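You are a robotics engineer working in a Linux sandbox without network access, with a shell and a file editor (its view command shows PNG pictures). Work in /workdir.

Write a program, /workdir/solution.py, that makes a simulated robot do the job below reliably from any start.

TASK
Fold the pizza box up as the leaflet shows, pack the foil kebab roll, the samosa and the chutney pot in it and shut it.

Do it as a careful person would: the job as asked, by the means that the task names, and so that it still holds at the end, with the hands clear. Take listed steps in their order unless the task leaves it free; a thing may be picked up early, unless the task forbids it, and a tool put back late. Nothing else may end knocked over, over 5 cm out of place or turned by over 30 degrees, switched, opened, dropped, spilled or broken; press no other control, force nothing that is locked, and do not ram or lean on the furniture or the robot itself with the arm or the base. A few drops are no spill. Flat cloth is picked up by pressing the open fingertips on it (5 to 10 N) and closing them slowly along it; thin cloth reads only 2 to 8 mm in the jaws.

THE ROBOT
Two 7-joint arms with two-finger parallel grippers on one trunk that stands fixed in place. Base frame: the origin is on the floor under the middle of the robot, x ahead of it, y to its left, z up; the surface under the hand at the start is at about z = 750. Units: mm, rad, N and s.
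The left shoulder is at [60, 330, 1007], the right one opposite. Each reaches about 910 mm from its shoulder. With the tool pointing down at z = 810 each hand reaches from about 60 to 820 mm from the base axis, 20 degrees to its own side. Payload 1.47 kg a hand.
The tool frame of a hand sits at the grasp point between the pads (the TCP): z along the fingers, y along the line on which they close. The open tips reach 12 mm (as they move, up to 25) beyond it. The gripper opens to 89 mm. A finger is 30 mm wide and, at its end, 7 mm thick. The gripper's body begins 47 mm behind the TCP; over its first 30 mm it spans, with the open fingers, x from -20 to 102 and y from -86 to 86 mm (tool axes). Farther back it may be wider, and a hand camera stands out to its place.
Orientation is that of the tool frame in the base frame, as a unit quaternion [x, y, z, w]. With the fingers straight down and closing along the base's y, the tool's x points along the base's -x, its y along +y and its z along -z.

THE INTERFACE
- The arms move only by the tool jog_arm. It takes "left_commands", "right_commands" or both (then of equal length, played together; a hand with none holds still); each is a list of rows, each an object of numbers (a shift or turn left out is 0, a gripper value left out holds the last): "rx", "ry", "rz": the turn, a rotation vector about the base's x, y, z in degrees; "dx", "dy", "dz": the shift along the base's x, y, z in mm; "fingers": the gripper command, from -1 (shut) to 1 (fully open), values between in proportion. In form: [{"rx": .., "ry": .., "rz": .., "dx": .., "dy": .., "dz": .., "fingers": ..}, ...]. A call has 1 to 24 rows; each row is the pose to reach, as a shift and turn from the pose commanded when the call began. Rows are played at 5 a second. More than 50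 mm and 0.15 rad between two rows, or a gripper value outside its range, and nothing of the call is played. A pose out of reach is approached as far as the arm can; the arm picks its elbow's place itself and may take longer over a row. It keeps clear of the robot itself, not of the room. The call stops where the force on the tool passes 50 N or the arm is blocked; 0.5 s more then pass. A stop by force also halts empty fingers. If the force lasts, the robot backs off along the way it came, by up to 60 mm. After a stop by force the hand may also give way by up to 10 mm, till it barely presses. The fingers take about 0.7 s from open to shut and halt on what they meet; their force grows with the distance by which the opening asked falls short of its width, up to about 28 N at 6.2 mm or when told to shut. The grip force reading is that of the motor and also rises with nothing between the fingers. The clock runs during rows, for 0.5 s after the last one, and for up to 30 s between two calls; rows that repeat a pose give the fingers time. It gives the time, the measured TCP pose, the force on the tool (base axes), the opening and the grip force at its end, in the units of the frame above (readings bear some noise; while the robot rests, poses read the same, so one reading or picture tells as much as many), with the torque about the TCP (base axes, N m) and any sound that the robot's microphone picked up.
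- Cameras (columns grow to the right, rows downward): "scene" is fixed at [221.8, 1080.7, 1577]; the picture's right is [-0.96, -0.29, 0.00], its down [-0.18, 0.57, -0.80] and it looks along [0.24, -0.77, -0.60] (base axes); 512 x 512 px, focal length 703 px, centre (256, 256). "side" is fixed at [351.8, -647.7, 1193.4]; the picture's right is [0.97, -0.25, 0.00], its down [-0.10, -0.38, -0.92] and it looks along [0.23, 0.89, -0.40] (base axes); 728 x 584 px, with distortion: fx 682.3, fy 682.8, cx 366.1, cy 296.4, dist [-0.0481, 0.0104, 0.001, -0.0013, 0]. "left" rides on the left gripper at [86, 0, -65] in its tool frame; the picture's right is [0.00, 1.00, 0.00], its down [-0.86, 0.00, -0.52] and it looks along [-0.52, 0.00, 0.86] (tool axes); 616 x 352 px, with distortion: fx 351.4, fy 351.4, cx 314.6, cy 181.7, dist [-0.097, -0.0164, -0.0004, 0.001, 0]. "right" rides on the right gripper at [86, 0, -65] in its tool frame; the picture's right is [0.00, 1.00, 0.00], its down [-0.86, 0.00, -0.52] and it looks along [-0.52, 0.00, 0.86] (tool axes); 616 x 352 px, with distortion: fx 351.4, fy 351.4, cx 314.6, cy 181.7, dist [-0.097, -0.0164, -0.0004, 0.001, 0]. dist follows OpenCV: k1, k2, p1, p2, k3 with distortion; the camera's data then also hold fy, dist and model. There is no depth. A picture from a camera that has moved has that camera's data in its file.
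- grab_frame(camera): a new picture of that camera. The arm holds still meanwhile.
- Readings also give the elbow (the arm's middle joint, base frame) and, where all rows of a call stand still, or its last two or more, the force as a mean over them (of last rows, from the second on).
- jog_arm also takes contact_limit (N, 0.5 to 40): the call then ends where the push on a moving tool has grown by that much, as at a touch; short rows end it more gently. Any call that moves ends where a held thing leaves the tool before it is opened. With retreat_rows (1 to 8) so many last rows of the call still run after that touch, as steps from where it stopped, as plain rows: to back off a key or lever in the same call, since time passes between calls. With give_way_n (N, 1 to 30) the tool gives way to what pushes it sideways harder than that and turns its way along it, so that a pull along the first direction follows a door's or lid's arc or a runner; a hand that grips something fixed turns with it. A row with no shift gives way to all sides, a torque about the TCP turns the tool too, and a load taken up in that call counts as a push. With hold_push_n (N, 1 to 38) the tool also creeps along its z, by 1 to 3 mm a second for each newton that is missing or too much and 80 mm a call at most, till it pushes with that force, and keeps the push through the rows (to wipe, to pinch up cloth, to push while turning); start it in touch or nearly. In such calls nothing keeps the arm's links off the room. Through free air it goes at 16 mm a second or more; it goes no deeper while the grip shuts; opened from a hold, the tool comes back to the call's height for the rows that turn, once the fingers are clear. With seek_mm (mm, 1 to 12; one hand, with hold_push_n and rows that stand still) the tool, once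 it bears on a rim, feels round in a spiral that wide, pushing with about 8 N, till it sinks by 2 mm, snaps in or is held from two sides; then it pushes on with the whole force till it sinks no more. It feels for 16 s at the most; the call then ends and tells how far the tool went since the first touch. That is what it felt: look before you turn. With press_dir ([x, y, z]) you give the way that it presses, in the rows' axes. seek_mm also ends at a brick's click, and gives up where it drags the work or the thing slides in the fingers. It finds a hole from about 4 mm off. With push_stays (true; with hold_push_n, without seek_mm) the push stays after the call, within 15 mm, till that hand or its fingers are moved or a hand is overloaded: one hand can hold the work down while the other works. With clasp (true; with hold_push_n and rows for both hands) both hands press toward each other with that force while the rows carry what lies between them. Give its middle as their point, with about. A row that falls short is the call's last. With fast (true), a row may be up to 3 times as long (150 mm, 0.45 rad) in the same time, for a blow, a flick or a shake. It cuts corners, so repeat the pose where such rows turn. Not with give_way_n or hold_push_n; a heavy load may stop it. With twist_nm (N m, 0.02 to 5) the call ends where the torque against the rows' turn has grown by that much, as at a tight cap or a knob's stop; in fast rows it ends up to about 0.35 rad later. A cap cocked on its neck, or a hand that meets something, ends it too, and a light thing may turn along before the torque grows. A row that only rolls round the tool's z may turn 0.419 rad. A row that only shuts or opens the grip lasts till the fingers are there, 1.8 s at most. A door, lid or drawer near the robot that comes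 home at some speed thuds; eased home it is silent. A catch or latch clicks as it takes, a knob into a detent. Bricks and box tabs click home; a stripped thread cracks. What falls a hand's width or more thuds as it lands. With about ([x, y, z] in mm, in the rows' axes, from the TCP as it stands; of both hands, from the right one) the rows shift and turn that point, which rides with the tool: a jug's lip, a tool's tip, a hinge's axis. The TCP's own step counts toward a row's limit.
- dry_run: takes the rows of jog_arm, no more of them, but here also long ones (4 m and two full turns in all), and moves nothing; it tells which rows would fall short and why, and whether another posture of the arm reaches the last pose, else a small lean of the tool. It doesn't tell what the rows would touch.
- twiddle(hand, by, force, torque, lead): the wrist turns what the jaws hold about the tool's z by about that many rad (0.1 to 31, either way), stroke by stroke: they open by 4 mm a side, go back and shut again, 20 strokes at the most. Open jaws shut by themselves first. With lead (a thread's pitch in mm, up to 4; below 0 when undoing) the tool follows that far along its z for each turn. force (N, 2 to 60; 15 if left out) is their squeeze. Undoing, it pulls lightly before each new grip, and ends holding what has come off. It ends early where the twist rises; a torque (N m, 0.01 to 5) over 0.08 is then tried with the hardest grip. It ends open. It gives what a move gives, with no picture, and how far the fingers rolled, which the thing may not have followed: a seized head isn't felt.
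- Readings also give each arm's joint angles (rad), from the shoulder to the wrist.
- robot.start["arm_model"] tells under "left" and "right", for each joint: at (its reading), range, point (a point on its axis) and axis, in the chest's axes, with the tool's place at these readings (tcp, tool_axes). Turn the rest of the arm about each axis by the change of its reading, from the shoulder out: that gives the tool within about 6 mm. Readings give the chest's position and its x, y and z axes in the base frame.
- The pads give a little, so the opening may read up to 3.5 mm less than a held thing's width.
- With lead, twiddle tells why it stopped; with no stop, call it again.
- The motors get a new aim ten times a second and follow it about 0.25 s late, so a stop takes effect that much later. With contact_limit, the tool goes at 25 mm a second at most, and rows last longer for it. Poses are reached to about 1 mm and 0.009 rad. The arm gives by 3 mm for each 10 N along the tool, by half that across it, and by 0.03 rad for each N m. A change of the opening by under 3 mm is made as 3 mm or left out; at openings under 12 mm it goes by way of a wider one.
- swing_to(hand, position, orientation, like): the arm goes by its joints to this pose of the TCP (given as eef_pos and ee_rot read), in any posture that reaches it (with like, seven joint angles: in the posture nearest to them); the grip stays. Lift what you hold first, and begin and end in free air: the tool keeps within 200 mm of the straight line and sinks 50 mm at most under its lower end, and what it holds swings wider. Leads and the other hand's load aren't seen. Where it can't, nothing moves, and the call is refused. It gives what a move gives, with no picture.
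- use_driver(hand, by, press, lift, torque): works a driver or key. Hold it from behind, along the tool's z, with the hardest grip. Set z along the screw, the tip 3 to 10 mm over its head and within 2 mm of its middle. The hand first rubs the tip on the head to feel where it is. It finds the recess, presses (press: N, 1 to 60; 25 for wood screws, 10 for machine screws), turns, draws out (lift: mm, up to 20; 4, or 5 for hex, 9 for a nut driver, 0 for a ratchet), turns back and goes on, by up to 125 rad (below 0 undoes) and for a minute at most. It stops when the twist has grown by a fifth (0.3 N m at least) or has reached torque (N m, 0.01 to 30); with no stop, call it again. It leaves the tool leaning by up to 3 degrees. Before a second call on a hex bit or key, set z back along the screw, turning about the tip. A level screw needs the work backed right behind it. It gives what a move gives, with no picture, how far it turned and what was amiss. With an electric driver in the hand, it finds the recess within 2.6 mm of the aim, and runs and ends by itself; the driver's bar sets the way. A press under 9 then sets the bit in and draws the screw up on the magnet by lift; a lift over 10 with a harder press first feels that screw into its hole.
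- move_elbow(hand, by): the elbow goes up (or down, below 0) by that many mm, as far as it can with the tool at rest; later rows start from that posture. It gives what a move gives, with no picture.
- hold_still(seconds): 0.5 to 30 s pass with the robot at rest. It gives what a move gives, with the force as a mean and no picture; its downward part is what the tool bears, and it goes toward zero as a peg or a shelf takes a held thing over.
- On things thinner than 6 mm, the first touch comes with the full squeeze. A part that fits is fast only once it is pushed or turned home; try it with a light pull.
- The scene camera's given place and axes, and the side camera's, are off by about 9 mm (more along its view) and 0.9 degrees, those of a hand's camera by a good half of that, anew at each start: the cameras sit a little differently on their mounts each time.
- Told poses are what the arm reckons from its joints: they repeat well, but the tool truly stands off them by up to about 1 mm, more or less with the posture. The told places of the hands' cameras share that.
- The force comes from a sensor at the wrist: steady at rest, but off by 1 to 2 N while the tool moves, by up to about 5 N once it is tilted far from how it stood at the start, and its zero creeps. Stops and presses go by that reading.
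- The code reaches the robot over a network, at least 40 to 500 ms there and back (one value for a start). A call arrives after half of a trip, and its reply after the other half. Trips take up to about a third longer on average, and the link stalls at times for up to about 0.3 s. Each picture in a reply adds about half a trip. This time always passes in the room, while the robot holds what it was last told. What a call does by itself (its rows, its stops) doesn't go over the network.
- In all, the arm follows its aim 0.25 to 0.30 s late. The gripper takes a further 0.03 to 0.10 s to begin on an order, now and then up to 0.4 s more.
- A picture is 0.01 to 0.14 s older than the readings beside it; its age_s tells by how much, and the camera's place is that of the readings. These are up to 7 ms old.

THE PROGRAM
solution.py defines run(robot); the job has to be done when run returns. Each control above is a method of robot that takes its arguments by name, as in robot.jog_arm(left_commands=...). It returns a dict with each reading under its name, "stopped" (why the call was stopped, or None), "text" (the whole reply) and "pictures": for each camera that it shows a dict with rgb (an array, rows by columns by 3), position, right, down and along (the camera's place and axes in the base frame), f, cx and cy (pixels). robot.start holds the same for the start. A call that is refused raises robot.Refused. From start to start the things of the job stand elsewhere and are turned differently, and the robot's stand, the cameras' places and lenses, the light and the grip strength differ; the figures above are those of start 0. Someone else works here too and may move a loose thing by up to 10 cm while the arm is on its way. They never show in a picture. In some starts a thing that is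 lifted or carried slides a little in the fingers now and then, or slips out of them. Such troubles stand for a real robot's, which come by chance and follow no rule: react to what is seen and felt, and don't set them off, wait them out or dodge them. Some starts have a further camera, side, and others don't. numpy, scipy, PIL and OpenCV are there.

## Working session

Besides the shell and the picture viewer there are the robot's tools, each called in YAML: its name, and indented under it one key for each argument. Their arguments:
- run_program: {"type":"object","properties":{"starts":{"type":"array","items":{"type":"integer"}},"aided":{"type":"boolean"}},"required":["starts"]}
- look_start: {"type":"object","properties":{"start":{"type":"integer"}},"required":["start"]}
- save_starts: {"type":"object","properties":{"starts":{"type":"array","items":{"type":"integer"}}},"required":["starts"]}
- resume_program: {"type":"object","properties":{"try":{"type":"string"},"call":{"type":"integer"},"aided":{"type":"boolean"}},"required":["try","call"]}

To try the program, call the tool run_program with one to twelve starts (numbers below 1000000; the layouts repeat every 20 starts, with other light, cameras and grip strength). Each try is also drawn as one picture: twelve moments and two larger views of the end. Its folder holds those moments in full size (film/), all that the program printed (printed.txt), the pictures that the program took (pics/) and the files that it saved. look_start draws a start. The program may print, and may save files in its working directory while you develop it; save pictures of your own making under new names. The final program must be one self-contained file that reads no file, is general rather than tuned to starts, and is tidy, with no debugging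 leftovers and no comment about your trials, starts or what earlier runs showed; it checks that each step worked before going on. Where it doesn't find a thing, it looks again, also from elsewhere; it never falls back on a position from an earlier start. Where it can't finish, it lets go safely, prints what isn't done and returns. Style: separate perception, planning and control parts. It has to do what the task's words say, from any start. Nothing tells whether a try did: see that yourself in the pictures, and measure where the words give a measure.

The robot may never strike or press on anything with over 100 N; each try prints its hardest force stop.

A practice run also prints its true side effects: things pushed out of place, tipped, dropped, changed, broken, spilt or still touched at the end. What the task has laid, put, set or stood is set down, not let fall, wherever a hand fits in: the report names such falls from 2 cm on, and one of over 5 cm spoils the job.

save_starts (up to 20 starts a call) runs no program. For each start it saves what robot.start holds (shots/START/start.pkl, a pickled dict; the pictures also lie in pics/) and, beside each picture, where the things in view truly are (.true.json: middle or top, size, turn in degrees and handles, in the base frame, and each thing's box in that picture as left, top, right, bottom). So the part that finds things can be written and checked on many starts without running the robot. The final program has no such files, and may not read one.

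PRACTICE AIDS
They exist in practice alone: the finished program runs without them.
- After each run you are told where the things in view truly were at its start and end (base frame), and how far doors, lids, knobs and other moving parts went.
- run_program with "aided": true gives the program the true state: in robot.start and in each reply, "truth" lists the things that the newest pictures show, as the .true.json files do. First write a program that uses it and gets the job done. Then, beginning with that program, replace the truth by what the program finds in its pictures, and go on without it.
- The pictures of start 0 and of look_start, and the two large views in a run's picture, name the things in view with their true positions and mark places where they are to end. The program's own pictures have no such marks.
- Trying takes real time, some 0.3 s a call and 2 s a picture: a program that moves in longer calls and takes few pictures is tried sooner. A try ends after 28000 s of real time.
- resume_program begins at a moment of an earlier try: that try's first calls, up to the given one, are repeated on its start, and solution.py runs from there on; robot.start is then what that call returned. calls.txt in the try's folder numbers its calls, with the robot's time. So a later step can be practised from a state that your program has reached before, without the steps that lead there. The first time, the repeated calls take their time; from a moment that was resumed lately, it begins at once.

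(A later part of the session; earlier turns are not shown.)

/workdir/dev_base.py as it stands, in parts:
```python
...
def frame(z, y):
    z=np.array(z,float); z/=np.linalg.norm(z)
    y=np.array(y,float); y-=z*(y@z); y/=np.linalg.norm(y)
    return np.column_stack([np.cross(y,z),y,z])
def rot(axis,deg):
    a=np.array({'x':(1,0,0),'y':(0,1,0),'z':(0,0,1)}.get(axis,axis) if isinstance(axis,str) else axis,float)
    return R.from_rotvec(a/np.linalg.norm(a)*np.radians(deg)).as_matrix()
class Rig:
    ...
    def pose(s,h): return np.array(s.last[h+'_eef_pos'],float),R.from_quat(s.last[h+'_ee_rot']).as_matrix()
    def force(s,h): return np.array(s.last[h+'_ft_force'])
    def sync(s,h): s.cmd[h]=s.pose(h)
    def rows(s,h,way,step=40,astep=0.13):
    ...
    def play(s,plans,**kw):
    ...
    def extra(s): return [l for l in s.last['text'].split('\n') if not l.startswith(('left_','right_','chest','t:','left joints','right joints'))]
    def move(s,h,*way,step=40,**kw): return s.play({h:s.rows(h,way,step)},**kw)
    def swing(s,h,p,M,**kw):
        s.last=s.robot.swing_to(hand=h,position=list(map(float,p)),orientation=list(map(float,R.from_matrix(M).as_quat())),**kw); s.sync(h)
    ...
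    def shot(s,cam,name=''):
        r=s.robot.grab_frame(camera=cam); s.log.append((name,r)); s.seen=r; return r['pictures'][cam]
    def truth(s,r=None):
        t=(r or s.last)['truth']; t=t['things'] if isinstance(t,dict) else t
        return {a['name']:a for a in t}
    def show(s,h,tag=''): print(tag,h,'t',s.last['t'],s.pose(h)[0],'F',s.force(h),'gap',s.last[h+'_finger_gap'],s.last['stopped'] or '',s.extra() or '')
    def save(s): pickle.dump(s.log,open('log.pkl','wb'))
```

View /workdir/v/c.png

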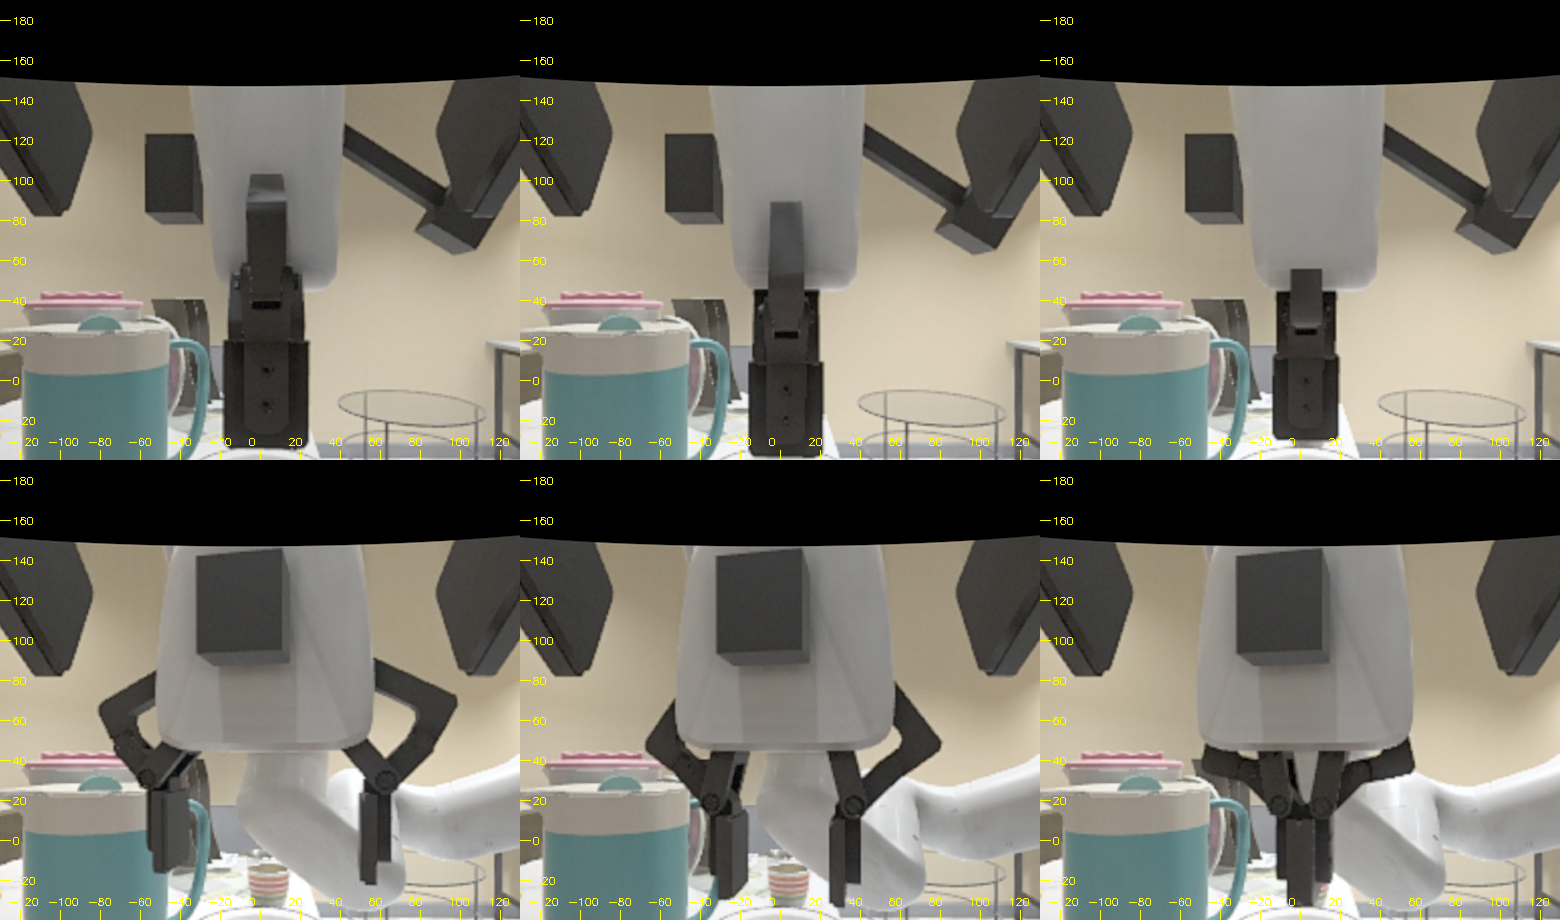

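```bash
cd /workdir
cat >> dev_base.py <<'EOF'
def reach(gap): return float(np.interp(gap,[0,21.9,44.7,66.9,88.8],[24.1,25.1,23.8,19.3,12.1]))
def cmdf(gap): return gap/44.4-1
def tcp(pt,M,gap,a=0,b=0):
    """TCP that puts the fingertip point (a along tool x, b along tool y) at pt"""
    return np.array(pt,float)-M@np.array([a,b,reach(gap)])
def angles(g,r=None):
    T=g.truth(r); b=T.get('pizza box')
    return (f"box {b['centre']} {b['yaw']} t{b['tilt']} " if b else '')+' '.join(f"{''.join(w[0] for w in n.split()[2:])}={t['now']:.0f}" for n,t in sorted(T.items()) if 'now' in t)
EOF
sed -i "s/s.last\['stopped'\] or '',s.extra() or '')/(s.last['stopped'] or '')[:60])/" dev_base.py
cat > exp.py <<'EOF'
def run(robot):
    g=Rig(robot)
    L0=frame((0,0,-1),(1,0,0)); R0=frame((0,0,-1),(-1,0,0))
    g.swing('right',(400,-250,1000),R0,like=[0.8,-0.3,-0.5,1.6,-0.2,1.3,2.0]); print(g.last['right_joint angles'])
    M=rot('z',15)@L0
    c=np.array([503,51,753.]); off=np.array([0,75,0.])
    p=tcp(c+rot('z',15)@off,M,88.8)
    g.swing('left',p+[0,0,100],M,like=[0.8,-0.3,-0.5,1.6,-0.2,1.3,2.0]); print(g.last['left_joint angles'])
    g.move('left',(p+[0,0,8],M))
    g.move('left',(p-[0,0,8],M),contact_limit=3); g.show('left')
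    c2=np.array([455,125,753.]); p2=tcp(c2+off,L0,88.8)
    g.move('left',(g.cmd['left'][0]-[0,0,2],M)); g.show('left')
    p2[2]=g.cmd['left'][0][2]
    g.move('left',(p2,L0),step=8); g.show('left'); print(angles(g))
    g.shot('scene'); print(angles(g,g.seen))
    ML=rot('x',-20)@L0
    p=tcp(c2+[0,75,0],ML,88.8,a=15)
    g.move('left',(p2+[0,0,20],L0),(p+[0,0,8],ML))
    g.move('left',(p-[0,0,8],ML),contact_limit=3); g.show('left')
    g.move('left',(g.cmd['left'][0]-[0,0,3],ML)); g.show('left')
    # right hand: outer finger (tool -y is +x) beyond the right side's edge
    MR=rot('y',4)@rot('x',15)@R0
    print(MR@[0,-44.4,0],MR@[15,0,0])
    def at(x,z): return tcp((455+x,125-60,750+z),MR,88.8,a=15,b=-44.4)
    g.move('right',(at(150,80),MR),(at(150,10),MR)); g.show('right')
    g.move('right',(at(150,-5),MR),contact_limit=2); g.show('right'); print('z err',g.pose('right')[0]-at(150,0))
    g.move('right',(at(150,0.5),MR))
    g.move('right',(at(138,0.5),MR),contact_limit=3); g.show('right'); print('x err',g.pose('right')[0]-at(144.5,0))
    g.shot('right'); g.shot('scene')
    for a in (0,5,10,20,30,45,60,75,90):
        r=52; t=np.radians(a)
        g.move('right',(at(91.5+r*np.cos(t)+1.5*np.sin(t),0.5+(r-min(a/4,10))*np.sin(t)),MR),step=4); g.show('right',a); print(angles(g))
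    g.shot('right'); g.shot('scene'); print(angles(g,g.seen))
    for x in (90,80,70,60,55):
        g.move('right',(at(x,32),MR),step=5); g.show('right',x); print(angles(g))
        g.move('right',(at(130,32),MR),step=15); print('  back',angles(g))
    g.shot('scene'); print(angles(g,g.seen))
    g.last=robot.hold_still(seconds=10); print(angles(g))
    g.save()
EOF
cat dev_base.py exp.py > solution.py
```

```text
(no output)
```

run_program:
  starts: [0]
  aided: true

```text
start 0: the program ran to its end; ended at 83 s after 39 calls; force stops 0; side effects: pizza box back is still touched; picture: runs/005_start0/film.png
truly, at the start (base frame, mm): pizza box middle [503.0, 51.0, 751.0], turned 15.0 degrees; foil kebab roll middle [725.0, 146.0, 764.0], turned -95.0 degrees; pizza box inside top [503.0, 52.0, 753.0], turned 15.0 degrees; samosa middle [682.0, 258.0, 764.0], turned 103.0 degrees; chutney pot middle [718.0, -86.0, 764.0], turned -30.0 degrees; toothpick holder middle [429.0, -161.0, 764.0], turned -46.0 degrees; holder cap middle [405.0, -184.0, 764.0], turned -49.0 degrees; pizza box left front ear middle [421.0, -98.0, 751.0], turned to -0.0 degrees (shut 90.0, open 0.0); pizza box inner wall middle [551.0, -126.0, 751.0], turned to -0.0 degrees (shut 90.0, open 0.0); pizza box wall top middle [543.0, -97.0, 751.0], turned to -0.0 degrees (shut 90.0, open 0.0); pizza box front wall middle [535.0, -68.0, 751.0], turned to -0.0 degrees (shut 90.0, open 0.0); curry plate middle [446.0, -317.0, 764.0], turned -50.0 degrees; peach saucer middle [595.0, -195.0, 761.0], turned -90.0 degrees; jug lid middle [632.0, -402.0, 970.0], turned 28.0 degrees; pizza box left side middle [389.0, 20.0, 751.0], turned to 0.0 degrees (shut 90.0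, open 0.0); pizza box left lid wing middle [336.0, 259.0, 751.0], turned to 0.0 degrees (shut 90.0, open 0.0)
truly, at the end (base frame, mm): pizza box middle [493.0, 77.0, 751.0], turned 13.0 degrees; foil kebab roll middle [725.0, 146.0, 764.0], turned -95.0 degrees; pizza box inside top [492.0, 79.0, 753.0], turned 13.0 degrees; samosa middle [682.0, 258.0, 764.0], turned 103.0 degrees; chutney pot middle [718.0, -86.0, 764.0], turned -30.0 degrees; pizza box back wall middle [466.0, 198.0, 751.0], turned to -0.0 degrees (shut 90.0, open 0.0); pizza box right side middle [608.0, 103.0, 752.0], turned to -0.0 degrees (shut 90.0, open 0.0); pizza box left back ear middle [351.0, 171.0, 752.0], turned to 0.1 degrees (shut 90.0, open 0.0); pizza box lid middle [440.0, 313.0, 751.0], turned to 0.0 degrees (shut 90.0, open 0.0); pizza box front wall middle [520.0, -43.0, 751.0], turned to -0.0 degrees (shut 90.0, open 0.0); pizza box right back ear middle [581.0, 223.0, 752.0], turned to 0.1 degrees (shut 90.0, open 0.0); pizza box right front ear middle [635.0, -16.0, 752.0], turned to -0.0 degrees (shut 90.0, open 0.0); pizza box wall top middle [526.0, -72.0, 751.0], turned to 0.0 degrees (shut 90.0, open 0.0); pizza box left side middle [377.0, 51.0, 752.0], turned to 0.1 degrees (shut 90.0, open 0.0); pizza box left lid wing middle [334.0, 292.0, 752.0], turned to 0.0 degrees (shut 90.0, open 0.0); pizza box right lid wing middle [544.0, 340.0, 752.0], turned to 0.0 degrees (shut 90.0, open 0.0)
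truly, parts that move: pizza box left front ear turns from 90 (shut) to 0 (open) degrees: -0 at the start, -0 to -0 on the way, -0 at the end; pizza box inner wall turns from 90 (shut) to 0 (open) degrees: -0 at the start, -0 to -0 on the way, -0 at the end; pizza box wall top turns from 90 (shut) to 0 (open) degrees: -0 at the start, -0 to -0 on the way, 0 at the end; pizza box front wall turns from 90 (shut) to 0 (open) degrees: -0 at the start, -0 to -0 on the way, -0 at the end; pizza box left side turns from 90 (shut) to 0 (open) degrees: 0 at the start, 0 to 0.1 on the way, 0.1 at the end; pizza box left lid wing turns from 90 (shut) to 0 (open) degrees: 0 at the start, 0 to 0 on the way, 0 at the end; pizza box back wall turns from 90 (shut) to 0 (open) degrees: -0 at the start, -0 to -0 on the way, -0 at the end; pizza box right back ear turns from 90 (shut) to 0 (open) degrees: 0 at the start, 0 to 0.1 on the way, 0.1 at the end
gap 88.8 
box [493.0, 77.0, 751.0] 13.0 t0 bw=-0 fw=-0 lbe=0 llw=0 ls=0 l=0 rbe=0 rfe=0 rlw=0 rs=-0 wt=0
30 right t 39.3 [549.   76.2 792.1] F [0.  0.4 0. ] gap 88.8 
box [493.0, 77.0, 751.0] 13.0 t0 bw=-0 fw=-0 lbe=0 llw=0 ls=0 l=0 rbe=0 rfe=0 rlw=0 rs=-0 wt=0
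45 right t 40.7 [541.2  75.7 799.1] F [0.3 0.3 0. ] gap 88.8 
box [493.0, 77.0, 751.0] 13.0 t0 bw=-0 fw=-0 lbe=0 llw=0 ls=0 l=0 rbe=0 rfe=0 rlw=0 rs=-0 wt=0
60 right t 42.4 [530.7  75.6 804.9] F [-0.2  0.4 -0.1] gap 88.8 
box [493.0, 77.0, 751.0] 13.0 t0 bw=-0 fw=-0 lbe=0 llw=0 ls=0 l=0 rbe=0 rfe=0 rlw=0 rs=-0 wt=0
75 right t 44.1 [518.6  76.3 809.9] F [ 0.3  0.3 -0.3] gap 88.8 
box [493.0, 77.0, 751.0] 13.0 t0 bw=-0 fw=-0 lbe=0 llw=0 ls=0 l=0 rbe=0 rfe=0 rlw=0 rs=-0 wt=0
90 right t 45.7 [505.   76.1 810.8] F [-0.1  0.5 -0.2] gap 88.8 
box [493.0, 77.0, 751.0] 13.0 t0 bw=-0 fw=-0 lbe=0 llw=0 ls=0 l=0 rbe=0 rfe=0 rlw=0 rs=-0 wt=0
box [493.0, 77.0, 751.0] 13.0 t0 bw=-0 fw=-0 lbe=0 llw=0 ls=0 l=0 rbe=0 rfe=0 rlw=0 rs=-0 wt=0
90 right t 48.2 [502.3  76.1 800.8] F [ 0.   0.5 -0.1] gap 88.8 
box [493.0, 77.0, 751.0] 13.0 t0 bw=-0 fw=-0 lbe=0 llw=0 ls=0 l=0 rbe=0 rfe=0 rlw=0 rs=-0 wt=0
  back box [493.0, 77.0, 751.0] 13.0 t0 bw=-0 fw=-0 lbe=0 llw=0 ls=0 l=0 rbe=0 rfe=0 rlw=0 rs=-0 wt=0
80 right t 52.7 [491.7  76.6 800.9] F [ 0.2  0.2 -0.3] gap 88.8 
box [493.0, 77.0, 751.0] 13.0 t0 bw=-0 fw=-0 lbe=0 lfe=-0 llw=0 ls=0 l=0 rbe=0 rlw=0 rs=-0 wt=0
  back box [493.0, 77.0, 751.0] 13.0 t0 bw=-0 fw=-0 lbe=0 llw=0 ls=0 l=0 rbe=0 rfe=0 rlw=0 rs=-0 wt=0
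70 right t 57.8 [481.9  76.  800.2] F [ 0.2  0.3 -0.2] gap 88.8 
box [493.0, 77.0, 751.0] 13.0 t0 bw=-0 fw=-0 lbe=0 lfe=-0 llw=0 ls=0 l=0 rbe=0 rlw=0 rs=-0 wt=0
  back box [493.0, 77.0, 751.0] 13.0 t0 bw=-0 fw=-0 lbe=0 llw=0 ls=0 l=0 rbe=0 rfe=0 rlw=0 rs=-0 wt=0
60 right t 63.5 [472.3  75.6 800.9] F [ 0.1  0.1 -0.2] gap 88.8 
box [493.0, 77.0, 751.0] 13.0 t0 bw=-0 fw=-0 lbe=0 lfe=-0 llw=0 ls=0 l=0 rbe=0 rlw=0 rs=-0 wt=0
  back box [493.0, 77.0, 751.0] 13.0 t0 bw=-0 fw=-0 lbe=0 llw=0 ls=0 l=0 rbe=0 rfe=0 rlw=0 rs=-0 wt=0
55 right t 69.5 [466.5  76.2 800.8] F [-0.2  0.3 -0.2] gap 88.8 
box [493.0, 77.0, 751.0] 13.0 t0 bw=-0 fw=-0 lbe=0 lfe=-0 llw=0 ls=0 l=0 rbe=0 rlw=0 rs=-0 wt=0
  back box [493.0, 77.0, 751.0] 13.0 t0 bw=-0 fw=-0 lbe=0 llw=0 ls=0 l=0 rbe=0 rfe=0 rlw=0 rs=-0 wt=0
box [493.0, 77.0, 751.0] 13.0 t0 bw=-0 fw=-0 lbe=0 llw=0 ls=0 l=0 rbe=0 rfe=-0 rlw=0 rs=-0 wt=0
box [493.0, 77.0, 751.0] 13.0 t0 bw=-0 fw=-0 lbe=0 llw=0 ls=0 l=0 rbe=0 rfe=-0 rlw=0 rs=-0 wt=0
```

```bash
cd /workdir; head -24 runs/005_start0/printed.txt
```

```text
[0.222, -0.431, 0.007, 2.361, 0.003, 1.21, 1.799]
[0.497, 0.14, -0.045, 2.187, 0.01, 0.815, 2.278]
 left t 15.3 [483.  123.3 765.4] F [-0.3 -0.1  1. ] gap 88.8 stopped in row 1 (left hand): the force on the tool changed 
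 left t 16.4 [483.2 123.2 765.3] F [-1.9  1.   4.5] gap 88.8 
 left t 19.5 [455.6 199.1 765.1] F [ 1.  -3.2  5.6] gap 89.1 
box [493.0, 77.0, 751.0] 13.0 t0 bw=0 fw=-0 lbe=0 llw=0 ls=0 l=-0 lf=0 rbe=0 rlw=0 rs=0
box [493.0, 77.0, 751.0] 13.0 t0 bw=-0 fw=-0 lbe=0 llw=0 ls=0 l=0 lf=0 rbe=0 rlw=0 rs=0
 left t 23.2 [455.2 189.6 769.6] F [-0.2  0.6  1. ] gap 88.8 stopped in row 1 (left hand): the force on the tool changed 
 left t 24.4 [455.3 189.7 769.3] F [-2.4  0.7  7.1] gap 89.1 
[44.3  0.  -3.1] [ -0.3 -14.5  -3.9]
 right t 27.8 [561.8  76.3 778.8] F [ 0.2  0.2 -0.6] gap 88.8 
 right t 29.3 [561.6  76.7 771.6] F [-0.4  0.1  0.5] gap 88.8 stopped in row 1 (right hand): the force on the tool changed
z err [-0.2  0.3  3. ]
 right t 31.8 [553.3  75.1 771.6] F [2.  0.3 3.2] gap 88.8 
x err [-3.  -1.3  3. ]
0 right t 34.1 [556.5  75.6 770.5] F [-0.7 -0.4  2.4] gap 89.1 
box [493.0, 77.0, 751.0] 13.0 t0 bw=-0 fw=-0 lbe=0 llw=0 ls=0 l=0 rbe=0 rfe=0 rlw=0 rs=-0 wt=0
5 right t 35.5 [555.6  75.6 773.5] F [0.1 0.2 0. ] gap 88.8 
box [493.0, 77.0, 751.0] 13.0 t0 bw=-0 fw=-0 lbe=0 llw=0 ls=0 l=0 rbe=0 rfe=0 rlw=0 rs=-0 wt=0
10 right t 36.7 [554.5  75.5 777.1] F [ 0.3  0.3 -0.1] gap 88.8 
box [493.0, 77.0, 751.0] 13.0 t0 bw=-0 fw=-0 lbe=0 llw=0 ls=0 l=0 rbe=0 rfe=0 rlw=0 rs=-0 wt=0
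20 right t 38.0 [552.1  76.1 784.7] F [0.1 0.5 0. ] gap 88.8 
box [493.0, 77.0, 751.0] 13.0 t0 bw=-0 fw=-0 lbe=0 llw=0 ls=0 l=0 rbe=0 rfe=0 rlw=0 rs=-0 wt=0
30 right t 39.3 [549.   76.2 792.1] F [0.  0.4 0. ] gap 88.8 
```

View /workdir/runs/005_start0/film.png

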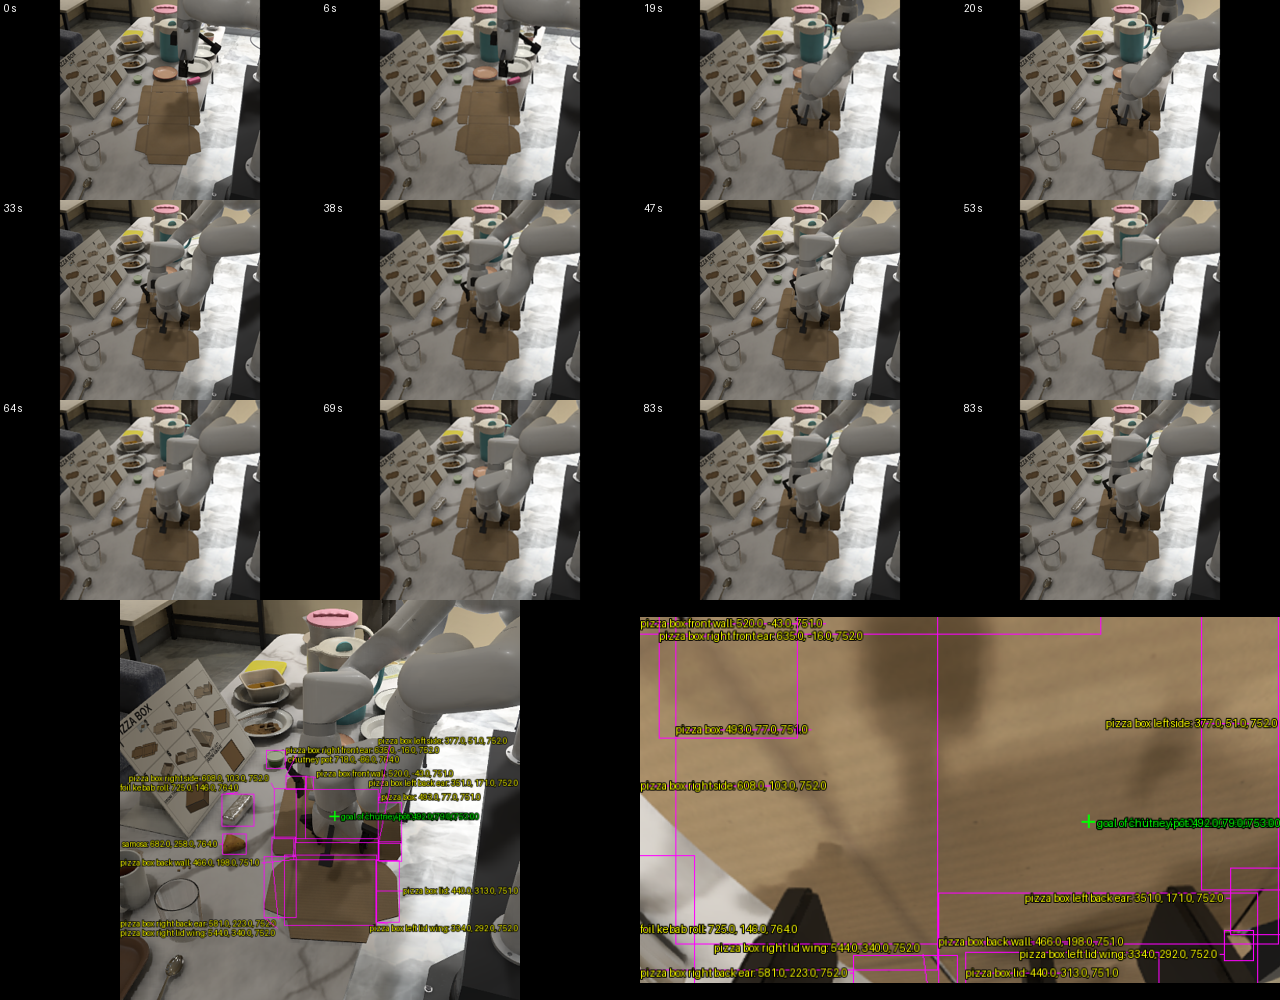

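```bash
cd /workdir; cat >> dev_base.py <<'EOF'
def boxpose(g):
    T=g.truth(); b=T['pizza box']; c=np.array(b['centre'],float); ys=[]
    for n,t in T.items():
        if 'axis' in t and n.split()[-1] not in('ear',) : pass
    yaw=b['yaw']
    for n,d in (('pizza box lid flap',0),('pizza box lid',0)):
        if n in T and abs(T[n]['pivot'][2]-751)<2:
            v=np.array(T[n]['pivot'])-c; yaw=np.degrees(np.arctan2(-v[0],v[1])); break
    c[2]=750
    return c,rot('z',yaw)
EOF
cat > exp.py <<'EOF'
def run(robot):
    g=Rig(robot)
    L0=frame((0,0,-1),(1,0,0)); R0=frame((0,0,-1),(-1,0,0))
    g.swing('right',(400,-250,1000),R0,like=[0.8,-0.3,-0.5,1.6,-0.2,1.3,2.0])
    M=rot('z',15)@L0
    c=np.array([503,51,753.]); off=np.array([0,75,0.])
    p=tcp(c+rot('z',15)@off,M,88.8)
    g.swing('left',p+[0,0,100],M,like=[0.8,-0.3,-0.5,1.6,-0.2,1.3,2.0])
    g.move('left',(p+[0,0,8],M))
    g.move('left',(p-[0,0,8],M),contact_limit=3); g.show('left')
    c2=np.array([455,125,753.]); p2=tcp(c2+off,L0,88.8)
    g.move('left',(g.cmd['left'][0]-[0,0,7],M)); g.show('left')
    p2[2]=g.cmd['left'][0][2]
    for row in g.rows('left',[(p2,L0)],step=20):
        g.move('left',row[:2],step=3); g.show('left'); print(angles(g)[:32])
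    g.shot('scene')
    c2,B=boxpose(g); print(c2,B[:2,0])
    ML=B@rot('x',-20)@L0
    p=tcp(c2+B@[0,75,3],ML,88.8,a=15)
    g.move('left',(p2+[0,0,25],L0),(p+[0,0,8],ML))
    g.move('left',(p-[0,0,8],ML),contact_limit=3); g.show('left')
    g.move('left',(g.cmd['left'][0]-[0,0,5],ML)); g.show('left')
    MR=B@rot('y',4)@rot('x',15)@R0
    def at(x,z): return tcp(c2+B@(x,-60,z),MR,88.8,a=15,b=-44.4)
    g.move('right',(at(152,80),MR),(at(152,10),MR)); g.show('right')
    g.move('right',(at(152,-5),MR),contact_limit=2); g.show('right'); print('z err',g.pose('right')[0]-at(152,0))
    g.move('right',(at(152,0.5),MR))
    g.move('right',(at(138,0.5),MR),contact_limit=3); g.show('right'); print('x err',g.pose('right')[0]-at(144.5,0))
    g.shot('right'); g.shot('scene')
    rs=lambda: g.truth().get('pizza box right side',{}).get('now')
    for a in (0,5,10,20,30,45,60,75,90):
        r=51; t=np.radians(a)
        g.move('right',(at(91.5+r*np.cos(t)+1.5*np.sin(t),0.5+(r-min(a/4,10))*np.sin(t)),MR),step=4); g.show('right',(a,rs()))
    g.shot('right'); g.shot('scene'); print(angles(g,g.seen))
    for x in (90,80,70,60,55):
        g.move('right',(at(x,32),MR),step=5); g.show('right',(x,rs()))
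        g.move('right',(at(130,32),MR),step=15); print('  back',rs())
    g.shot('scene'); print(angles(g,g.seen))
    g.last=robot.hold_still(seconds=10); print(angles(g))
    g.save()
EOF
cat dev_base.py exp.py > solution.py
```

```text
(no output)
```

run_program:
  starts: [0]
  aided: true

```text
start 0: the program ran to its end; ended at 90 s after 43 calls; force stops 0; side effects: pizza box is still touched; picture: runs/006_start0/film.png
truly, at the start (base frame, mm): pizza box middle [503.0, 51.0, 751.0], turned 15.0 degrees; foil kebab roll middle [725.0, 146.0, 764.0], turned -95.0 degrees; pizza box inside top [503.0, 52.0, 753.0], turned 15.0 degrees; samosa middle [682.0, 258.0, 764.0], turned 103.0 degrees; chutney pot middle [718.0, -86.0, 764.0], turned -30.0 degrees; toothpick holder middle [429.0, -161.0, 764.0], turned -46.0 degrees; holder cap middle [405.0, -184.0, 764.0], turned -49.0 degrees; pizza box left front ear middle [421.0, -98.0, 751.0], turned to -0.0 degrees (shut 90.0, open 0.0); pizza box inner wall middle [551.0, -126.0, 751.0], turned to -0.0 degrees (shut 90.0, open 0.0); pizza box wall top middle [543.0, -97.0, 751.0], turned to -0.0 degrees (shut 90.0, open 0.0); pizza box front wall middle [535.0, -68.0, 751.0], turned to -0.0 degrees (shut 90.0, open 0.0); curry plate middle [446.0, -317.0, 764.0], turned -50.0 degrees; peach saucer middle [595.0, -195.0, 761.0], turned -90.0 degrees; jug lid middle [632.0, -402.0, 970.0], turned 28.0 degrees; pizza box left side middle [389.0, 20.0, 751.0], turned to 0.0 degrees (shut 90.0, open 0.0); pizza box left lid wing middle [336.0, 259.0, 751.0], turned to 0.0 degrees (shut 90.0, open 0.0)
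truly, at the end (base frame, mm): pizza box middle [482.0, 98.0, 751.0], turned 10.0 degrees; foil kebab roll middle [725.0, 146.0, 764.0], turned -95.0 degrees; pizza box inside top [482.0, 100.0, 753.0], turned 10.0 degrees; samosa middle [682.0, 258.0, 764.0], turned 103.0 degrees; chutney pot middle [718.0, -86.0, 764.0], turned -30.0 degrees; pizza box back wall middle [461.0, 220.0, 751.0], turned to 0.0 degrees (shut 90.0, open 0.0); pizza box right side middle [599.0, 119.0, 752.0], turned to 0.2 degrees (shut 90.0, open 0.0); pizza box right front ear middle [620.0, -2.0, 752.0], turned to -0.0 degrees (shut 90.0, open 0.0); pizza box left back ear middle [345.0, 198.0, 752.0], turned to 0.2 degrees (shut 90.0, open 0.0); pizza box right back ear middle [577.0, 240.0, 752.0], turned to 0.2 degrees (shut 90.0, open 0.0); pizza box front wall middle [504.0, -23.0, 751.0], turned to -0.0 degrees (shut 90.0, open 0.0); pizza box left side middle [366.0, 78.0, 752.0], turned to 0.4 degrees (shut 90.0, open 0.0); pizza box wall top middle [509.0, -53.0, 751.0], turned to 0.0 degrees (shut 90.0, open 0.0); pizza box lid middle [440.0, 336.0, 751.0], turned to -0.0 degrees (shut 90.0, open 0.0); pizza box inner wall middle [514.0, -82.0, 751.0], turned to -0.0 degrees (shut 90.0, open 0.0); pizza box left lid wing middle [333.0, 320.0, 752.0], turned to 0.1 degrees (shut 90.0, open 0.0)
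truly, parts that move: pizza box left front ear turns from 90 (shut) to 0 (open) degrees: -0 at the start, -0 to -0 on the way, -0 at the end; pizza box inner wall turns from 90 (shut) to 0 (open) degrees: -0 at the start, -0 to -0 on the way, -0 at the end; pizza box wall top turns from 90 (shut) to 0 (open) degrees: -0 at the start, -0 to -0 on the way, 0 at the end; pizza box front wall turns from 90 (shut) to 0 (open) degrees: -0 at the start, -0 to -0 on the way, -0 at the end; pizza box left side turns from 90 (shut) to 0 (open) degrees: 0 at the start, 0 to 0.4 on the way, 0.4 at the end; pizza box left lid wing turns from 90 (shut) to 0 (open) degrees: 0 at the start, 0 to 0.1 on the way, 0.1 at the end; pizza box back wall turns from 90 (shut) to 0 (open) degrees: -0 at the start, -0 to 0.1 on the way, 0 at the end; pizza box right back ear turns from 90 (shut) to 0 (open) degrees: 0 at the start, 0 to 0.2 on the way, 0.2 at the end
9.1 
 left t 18.5 [480.6 134.7 764.8] F [ 1.3 -3.9  7.8] gap 89.7 
box [501.0, 59.0, 751.0] 14.0 t0
 left t 20.6 [474.9 149.8 764.5] F [ 0.8 -3.7  8.6] gap 90.0 
box [497.0, 69.0, 751.0] 14.0 t0
 left t 22.7 [469.1 165.4 764.1] F [ 1.4 -4.   8.5] gap 90.0 
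box [492.0, 80.0, 751.0] 13.0 t0
 left t 24.7 [463.3 181.  763.5] F [ 1.3 -4.5  8.4] gap 90.3 
box [488.0, 90.0, 751.0] 12.0 t0
 left t 26.8 [457.  196.8 763.5] F [ 0.7 -4.1  7.5] gap 90.9 
box [484.0, 100.0, 751.0] 11.0 t
[484. 100. 750.] [1.  0.2]
STOP stopped in row 3 (left hand): the held thing left the tool; the commanded pose is now the measured one
 left t 30.7 [466.7 173.8 769. ] F [-0.3  0.2  0.2] gap 88.8 stopped in row 3 (left hand): the force on the tool changed 
 left t 31.8 [468.5 175.  769.3] F [-2.2  1.7 10.6] gap 89.1 
 right t 35.4 [600.1  72.8 778.5] F [ 0.  -0.1 -0.5] gap 88.8 
 right t 37.0 [599.8  72.7 769.2] F [-0.5 -0.2  0.9] gap 88.8 stopped in row 1 (right hand): the force on the tool changed
z err [-0.2  0.1  0.6]
 right t 39.7 [593.5  70.5 769.3] F [-0.2  0.5  0.2] gap 88.8 stopped in row 1 (right hand): the force on the tool changed
x err [ 0.9 -0.7  0.7]
(0, 0.2) right t 41.7 [591.6  71.7 769.1] F [-0.5 -0.2  1.4] gap 88.8 
(5, 0.2) right t 43.0 [590.9  71.4 772.8] F [ 0.   0.3 -0.5] gap 88.8 
(10, 0.2) right t 44.3 [590.7  71.5 778.2] F [ 0.   0.4 -0.2] gap 88.8 
(20, 0.2) right t 45.6 [588.7  70.8 784.2] F [-0.1  0.2 -0.5] gap 88.8 
(30, 0.2) right t 46.8 [584.9  69.5 790.4] F [ 0.2  0.  -0.2] gap 88.8 
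(45, 0.2) right t 48.3 [577.4  68.6 797.3] F [-0.1  0.6 -0.4] gap 88.8 
(60, 0.2) right t 50.0 [567.5  66.6 804.4] F [ 0.2  0.3 -0.4] gap 88.8 
(75, 0.2) right t 51.7 [555.4  64.1 808.1] F [ 0.1  0.2 -0.1] gap 88.8 
(90, 0.2) right t 53.3 [542.2  62.2 809.1] F [ 0.1  0.4 -0.4] gap 88.8 
box [482.0, 98.0, 751.0] 10.0 t0 bw=0 fw=0 iw=-0 lbe=0 lfe=-0 ls=0 l=-0 rbe=0 rfe=-0 rs=0 wt=0
(90, 0.2) right t 55.6 [539.8  61.1 799.6] F [ 0.1  0.2 -0.2] gap 88.8 
  back 0.2
(80, 0.2) right t 60.0 [529.4  59.1 800.3] F [-0.3  0.2 -0.1] gap 88.8 
  back 0.2
(70, 0.2) right t 65.1 [520.2  57.8 800.8] F [-0.3  0.4  0. ] gap 88.8 
  back 0.2
(60, 0.2) right t 70.4 [510.1  55.9 799.9] F [ 0.   0.2 -0.4] gap 88.8 
  back 0.2
(55, 0.2) right t 76.2 [504.7  54.8 800.2] F [-0.5  0.  -0.6] gap 88.8 
  back 0.2
box [482.0, 98.0, 751.0] 10.0 t0 bw=0 fw=-0 iw=-0 lbe=0 llw=0 ls=0 l=-0 rbe=0 rfe=-0 rs=0 wt=0
box [482.0, 98.0, 751.0] 10.0 t0 bw=0 fw=-0 iw=-0 lbe=0 llw=0 ls=0 l=-0 rbe=0 rfe=-0 rs=0 wt=0
```

```bash
cd /workdir; head -22 $(ls -d runs/* | tail -1)/printed.txt
```

```text
 left t 15.3 [483.  123.3 765.4] F [-0.3 -0.1  1. ] gap 88.8 stopped in row 1 (left hand): the force on the tool changed 
SHORT left [483.  123.3 758.4] [483.9 123.1 765.1] []
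 left t 16.4 [483.9 123.1 765.1] F [-5.   3.1 13.9] gap 89.1 
 left t 18.5 [480.6 134.7 764.8] F [ 1.3 -3.9  7.8] gap 89.7 
box [501.0, 59.0, 751.0] 14.0 t0
 left t 20.6 [474.9 149.8 764.5] F [ 0.8 -3.7  8.6] gap 90.0 
box [497.0, 69.0, 751.0] 14.0 t0
 left t 22.7 [469.1 165.4 764.1] F [ 1.4 -4.   8.5] gap 90.0 
box [492.0, 80.0, 751.0] 13.0 t0
 left t 24.7 [463.3 181.  763.5] F [ 1.3 -4.5  8.4] gap 90.3 
box [488.0, 90.0, 751.0] 12.0 t0
 left t 26.8 [457.  196.8 763.5] F [ 0.7 -4.1  7.5] gap 90.9 
box [484.0, 100.0, 751.0] 11.0 t
[484. 100. 750.] [1.  0.2]
STOP stopped in row 3 (left hand): the held thing left the tool; the commanded pose is now the measured one
 left t 30.7 [466.7 173.8 769. ] F [-0.3  0.2  0.2] gap 88.8 stopped in row 3 (left hand): the force on the tool changed 
 left t 31.8 [468.5 175.  769.3] F [-2.2  1.7 10.6] gap 89.1 
 right t 35.4 [600.1  72.8 778.5] F [ 0.  -0.1 -0.5] gap 88.8 
 right t 37.0 [599.8  72.7 769.2] F [-0.5 -0.2  0.9] gap 88.8 stopped in row 1 (right hand): the force on the tool changed
z err [-0.2  0.1  0.6]
 right t 39.7 [593.5  70.5 769.3] F [-0.2  0.5  0.2] gap 88.8 stopped in row 1 (right hand): the force on the tool changed
x err [ 0.9 -0.7  0.7]
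```

```bash
cd /workdir; sed -n 14,20p runs/006_start0/calls.txt; cat > exp.py <<'EOF'
def run(robot):
    g=Rig(robot)
    R0=frame((0,0,-1),(-1,0,0))
    g.last=robot.hold_still(seconds=0.5); g.shot('scene'); g.last=robot.hold_still(seconds=0.5)
    c2,B=boxpose(g); print(c2,B[:2,0])
    p,MR=g.pose('right'); ex=B[:,0]
    rs=lambda: g.truth().get('pizza box right side',{}).get('now')
    for d in (1,2,3,4):
        g.move('right',(p-ex*d,MR)); g.show('right',(d,rs())); print('    ',g.force('left'))
    g.shot('right')
    for z in (2,4,7,10,15):
        g.move('right',(p-ex*(4+z*z/100)+[0,0,z],MR),step=1); g.show('right',(z,rs()))
    g.shot('right'); g.shot('side')
    g.save()
EOF
cat dev_base.py exp.py > solution.py
```

```text
14 31.8 s jog_arm
15 35.4 s jog_arm
16 37.0 s jog_arm
17 38.2 s jog_arm
18 39.7 s jog_arm
19 40.0 s grab_frame
20 40.5 s grab_frame
```

resume_program:
  try: "runs/006_start0"
  call: 18
  aided: true

```text
start 0: the program ran to its end; ended at 57 s after 15 calls; force stops 0; side effects: pizza box is still touched; picture: runs/007_start0/film.png
truly, at the start (base frame, mm): pizza box middle [503.0, 51.0, 751.0], turned 15.0 degrees; foil kebab roll middle [725.0, 146.0, 764.0], turned -95.0 degrees; pizza box inside top [503.0, 52.0, 753.0], turned 15.0 degrees; samosa middle [682.0, 258.0, 764.0], turned 103.0 degrees; chutney pot middle [718.0, -86.0, 764.0], turned -30.0 degrees; toothpick holder middle [429.0, -161.0, 764.0], turned -46.0 degrees; holder cap middle [405.0, -184.0, 764.0], turned -49.0 degrees; pizza box left front ear middle [421.0, -98.0, 751.0], turned to -0.0 degrees (shut 90.0, open 0.0); pizza box inner wall middle [551.0, -126.0, 751.0], turned to -0.0 degrees (shut 90.0, open 0.0);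 pizza box wall top middle [543.0, -97.0, 751.0], turned to -0.0 degrees (shut 90.0, open 0.0); pizza box front wall middle [535.0, -68.0, 751.0], turned to -0.0 degrees (shut 90.0, open 0.0); curry plate middle [446.0, -317.0, 764.0], turned -50.0 degrees; peach saucer middle [595.0, -195.0, 761.0], turned -90.0 degrees; jug lid middle [632.0, -402.0, 970.0], turned 28.0 degrees; pizza box left side middle [389.0, 20.0, 751.0], turned to 0.0 degrees (shut 90.0, open 0.0); pizza box left lid wing middle [336.0, 259.0, 751.0], turned to 0.0 degrees (shut 90.0, open 0.0)
truly, at the end (base frame, mm): pizza box middle [482.0, 98.0, 751.0], turned 10.0 degrees; foil kebab roll middle [725.0, 146.0, 764.0], turned -95.0 degrees; pizza box inside top [482.0, 100.0, 753.0], turned 10.0 degrees; samosa middle [682.0, 258.0, 764.0], turned 103.0 degrees; chutney pot middle [718.0, -86.0, 764.0], turned -30.0 degrees; pizza box back wall middle [461.0, 220.0, 751.0], turned to 0.0 degrees (shut 90.0, open 0.0); pizza box right side middle [599.0, 119.0, 752.0], turned to 0.2 degrees (shut 90.0, open 0.0); pizza box right front ear middle [620.0, -2.0, 752.0], turned to -0.0 degrees (shut 90.0, open 0.0); pizza box left back ear middle [345.0, 198.0, 752.0], turned to 0.2 degrees (shut 90.0, open 0.0); pizza box right back ear middle [577.0, 240.0, 752.0], turned to 0.2 degrees (shut 90.0, open 0.0); pizza box front wall middle [504.0, -23.0, 752.0], turned to 0.0 degrees (shut 90.0, open 0.0); pizza box left side middle [366.0, 78.0, 752.0], turned to 0.4 degrees (shut 90.0, open 0.0); pizza box wall top middle [509.0, -53.0, 752.0], turned to 0.0 degrees (shut 90.0, open 0.0); pizza box lid middle [440.0, 336.0, 751.0], turned to -0.0 degrees (shut 90.0, open 0.0); pizza box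 inner wall middle [514.0, -82.0, 752.0], turned to -0.0 degrees (shut 90.0, open 0.0); pizza box left lid wing middle [333.0, 320.0, 752.0], turned to 0.1 degrees (shut 90.0, open 0.0)
truly, parts that move: pizza box left front ear turns from 90 (shut) to 0 (open) degrees: -0 at the start, -0 to -0 on the way, -0 at the end; pizza box inner wall turns from 90 (shut) to 0 (open) degrees: -0 at the start, -0 to -0 on the way, -0 at the end; pizza box wall top turns from 90 (shut) to 0 (open) degrees: -0 at the start, -0 to -0 on the way, 0 at the end; pizza box front wall turns from 90 (shut) to 0 (open) degrees: -0 at the start, -0 to -0 on the way, 0 at the end; pizza box left side turns from 90 (shut) to 0 (open) degrees: 0 at the start, 0 to 0.4 on the way, 0.4 at the end; pizza box left lid wing turns from 90 (shut) to 0 (open) degrees: 0 at the start, 0 to 0.1 on the way, 0.1 at the end; pizza box back wall turns from 90 (shut) to 0 (open) degrees: -0 at the start, -0 to 0.1 on the way, 0 at the end; pizza box right back ear turns from 90 (shut) to 0 (open) degrees: 0 at the start, 0 to 0.2 on the way, 0.2 at the end
[482.  98. 750.] [1.  0.2]
(1, 0.2) right t 44.0 [593.4  72.4 769.4] F [-0.2  0.   0. ] gap 88.8 
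     [-0.2  0.1  0.1]
(2, 0.2) right t 45.1 [592.3  71.8 769.5] F [-0.1  0.5 -0.2] gap 88.8 
     [-0.1  0.   0.2]
(3, 0.2) right t 46.2 [591.5  71.9 769.7] F [ 0.   0.4 -0.5] gap 88.8 
     [-0.1  0.1  0.2]
(4, 0.2) right t 47.3 [590.3  71.5 769.5] F [-0.2  0.4 -0.2] gap 88.8 
     [-0.3  0.1  0.1]
(2, 0.2) right t 49.2 [590.2  71.2 771.2] F [-0.1  0.5 -0.5] gap 88.8 
(4, 0.2) right t 50.7 [590.6  71.5 773.4] F [-0.2  0.2  0. ] gap 88.8 
(7, 0.2) right t 52.4 [589.2  71.1 775.7] F [ 0.1  0.2 -0.1] gap 88.8 
(10, 0.2) right t 54.0 [589.4  71.2 779.1] F [-0.1  0.5 -0.4] gap 88.8 
(15, 0.2) right t 56.0 [588.5  70.9 784. ] F [ 0.1  0.3 -0.3] gap 88.8
```

```bash
cd /workdir; cat > mont.py <<'EOF'
import sys,cv2,glob,numpy as np
# mont.py out cols scale files...
out,cols,sc=sys.argv[1],int(sys.argv[2]),float(sys.argv[3])
ims=[]
for f in sys.argv[4:]:
    im=cv2.imread(f); im=(255*(im/255.)**0.8).astype(np.uint8)
    k=sc*616/im.shape[1] if im.shape[0]==352 else sc*352/im.shape[0]*1.0
    im=cv2.resize(im,None,fx=k,fy=k,interpolation=cv2.INTER_AREA if k<1 else cv2.INTER_CUBIC)
    cv2.putText(im,f.split('/')[-1][:-4],(3,14),0,.45,(0,255,255)); ims.append(im)
H=max(i.shape[0] for i in ims); W=max(i.shape[1] for i in ims)
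ims=[np.pad(i,((0,H-i.shape[0]),(0,W-i.shape[1]),(0,0))) for i in ims]
ims+=[np.zeros_like(ims[0])]*(-len(ims)%cols)
cv2.imwrite(out,np.vstack([np.hstack(ims[i:i+cols]) for i in range(0,len(ims),cols)]))
EOF
ls runs/007_start0/pics; python3 mont.py v/a.png 2 1 $(ls runs/007_start0/pics/*.png | tail -3)
```

```text
027_scene.json
027_scene.png
034_right.json
034_right.png
041_right.json
041_right.png
042_side.json
042_side.png
```

View /workdir/v/a.png

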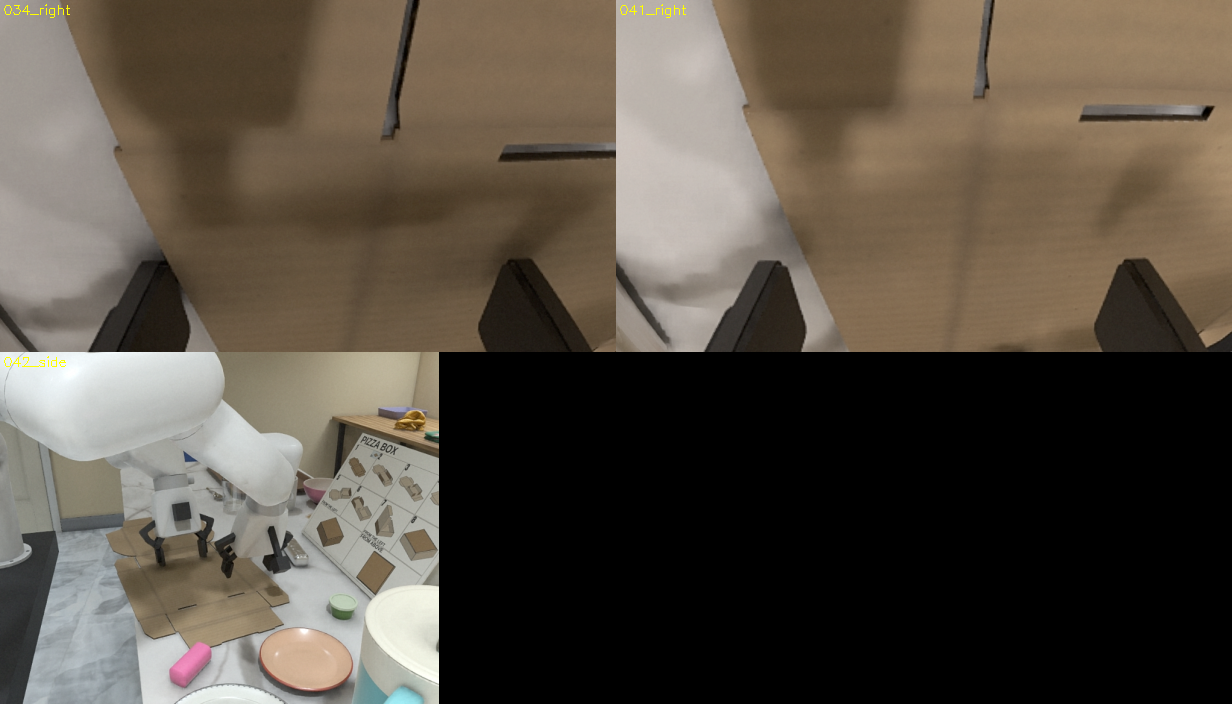

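```bash
cd /workdir; cat > exp.py <<'EOF'
def run(robot):
    g=Rig(robot)
    g.shot('scene')
    g.play({'left':[(*g.cmd['left'],None)]*8},hold_push_n=15,push_stays=True,press_dir=[0,0,-1]); g.show('left'); print(g.extra())
    c2,B=boxpose(g); print(c2,B[:2,0])
    g.sync('right')
    p,MR=g.pose('right'); ex=B[:,0]
    rs=lambda: g.truth().get('pizza box right side',{}).get('now')
    for d in (3,5,7,8):
        g.move('right',(p-ex*d,MR)); g.show('right',(d,rs())); print('    ',g.force('left'),angles(g)[:30])
    g.shot('right')
    for z in (2,4,7,10,15):
        g.move('right',(p-ex*(8+z*z/100)+[0,0,z],MR),step=1); g.show('right',(z,rs()))
    g.shot('right'); g.shot('side')
    g.save()
EOF
cat dev_base.py exp.py > solution.py
```

```text
(no output)
```

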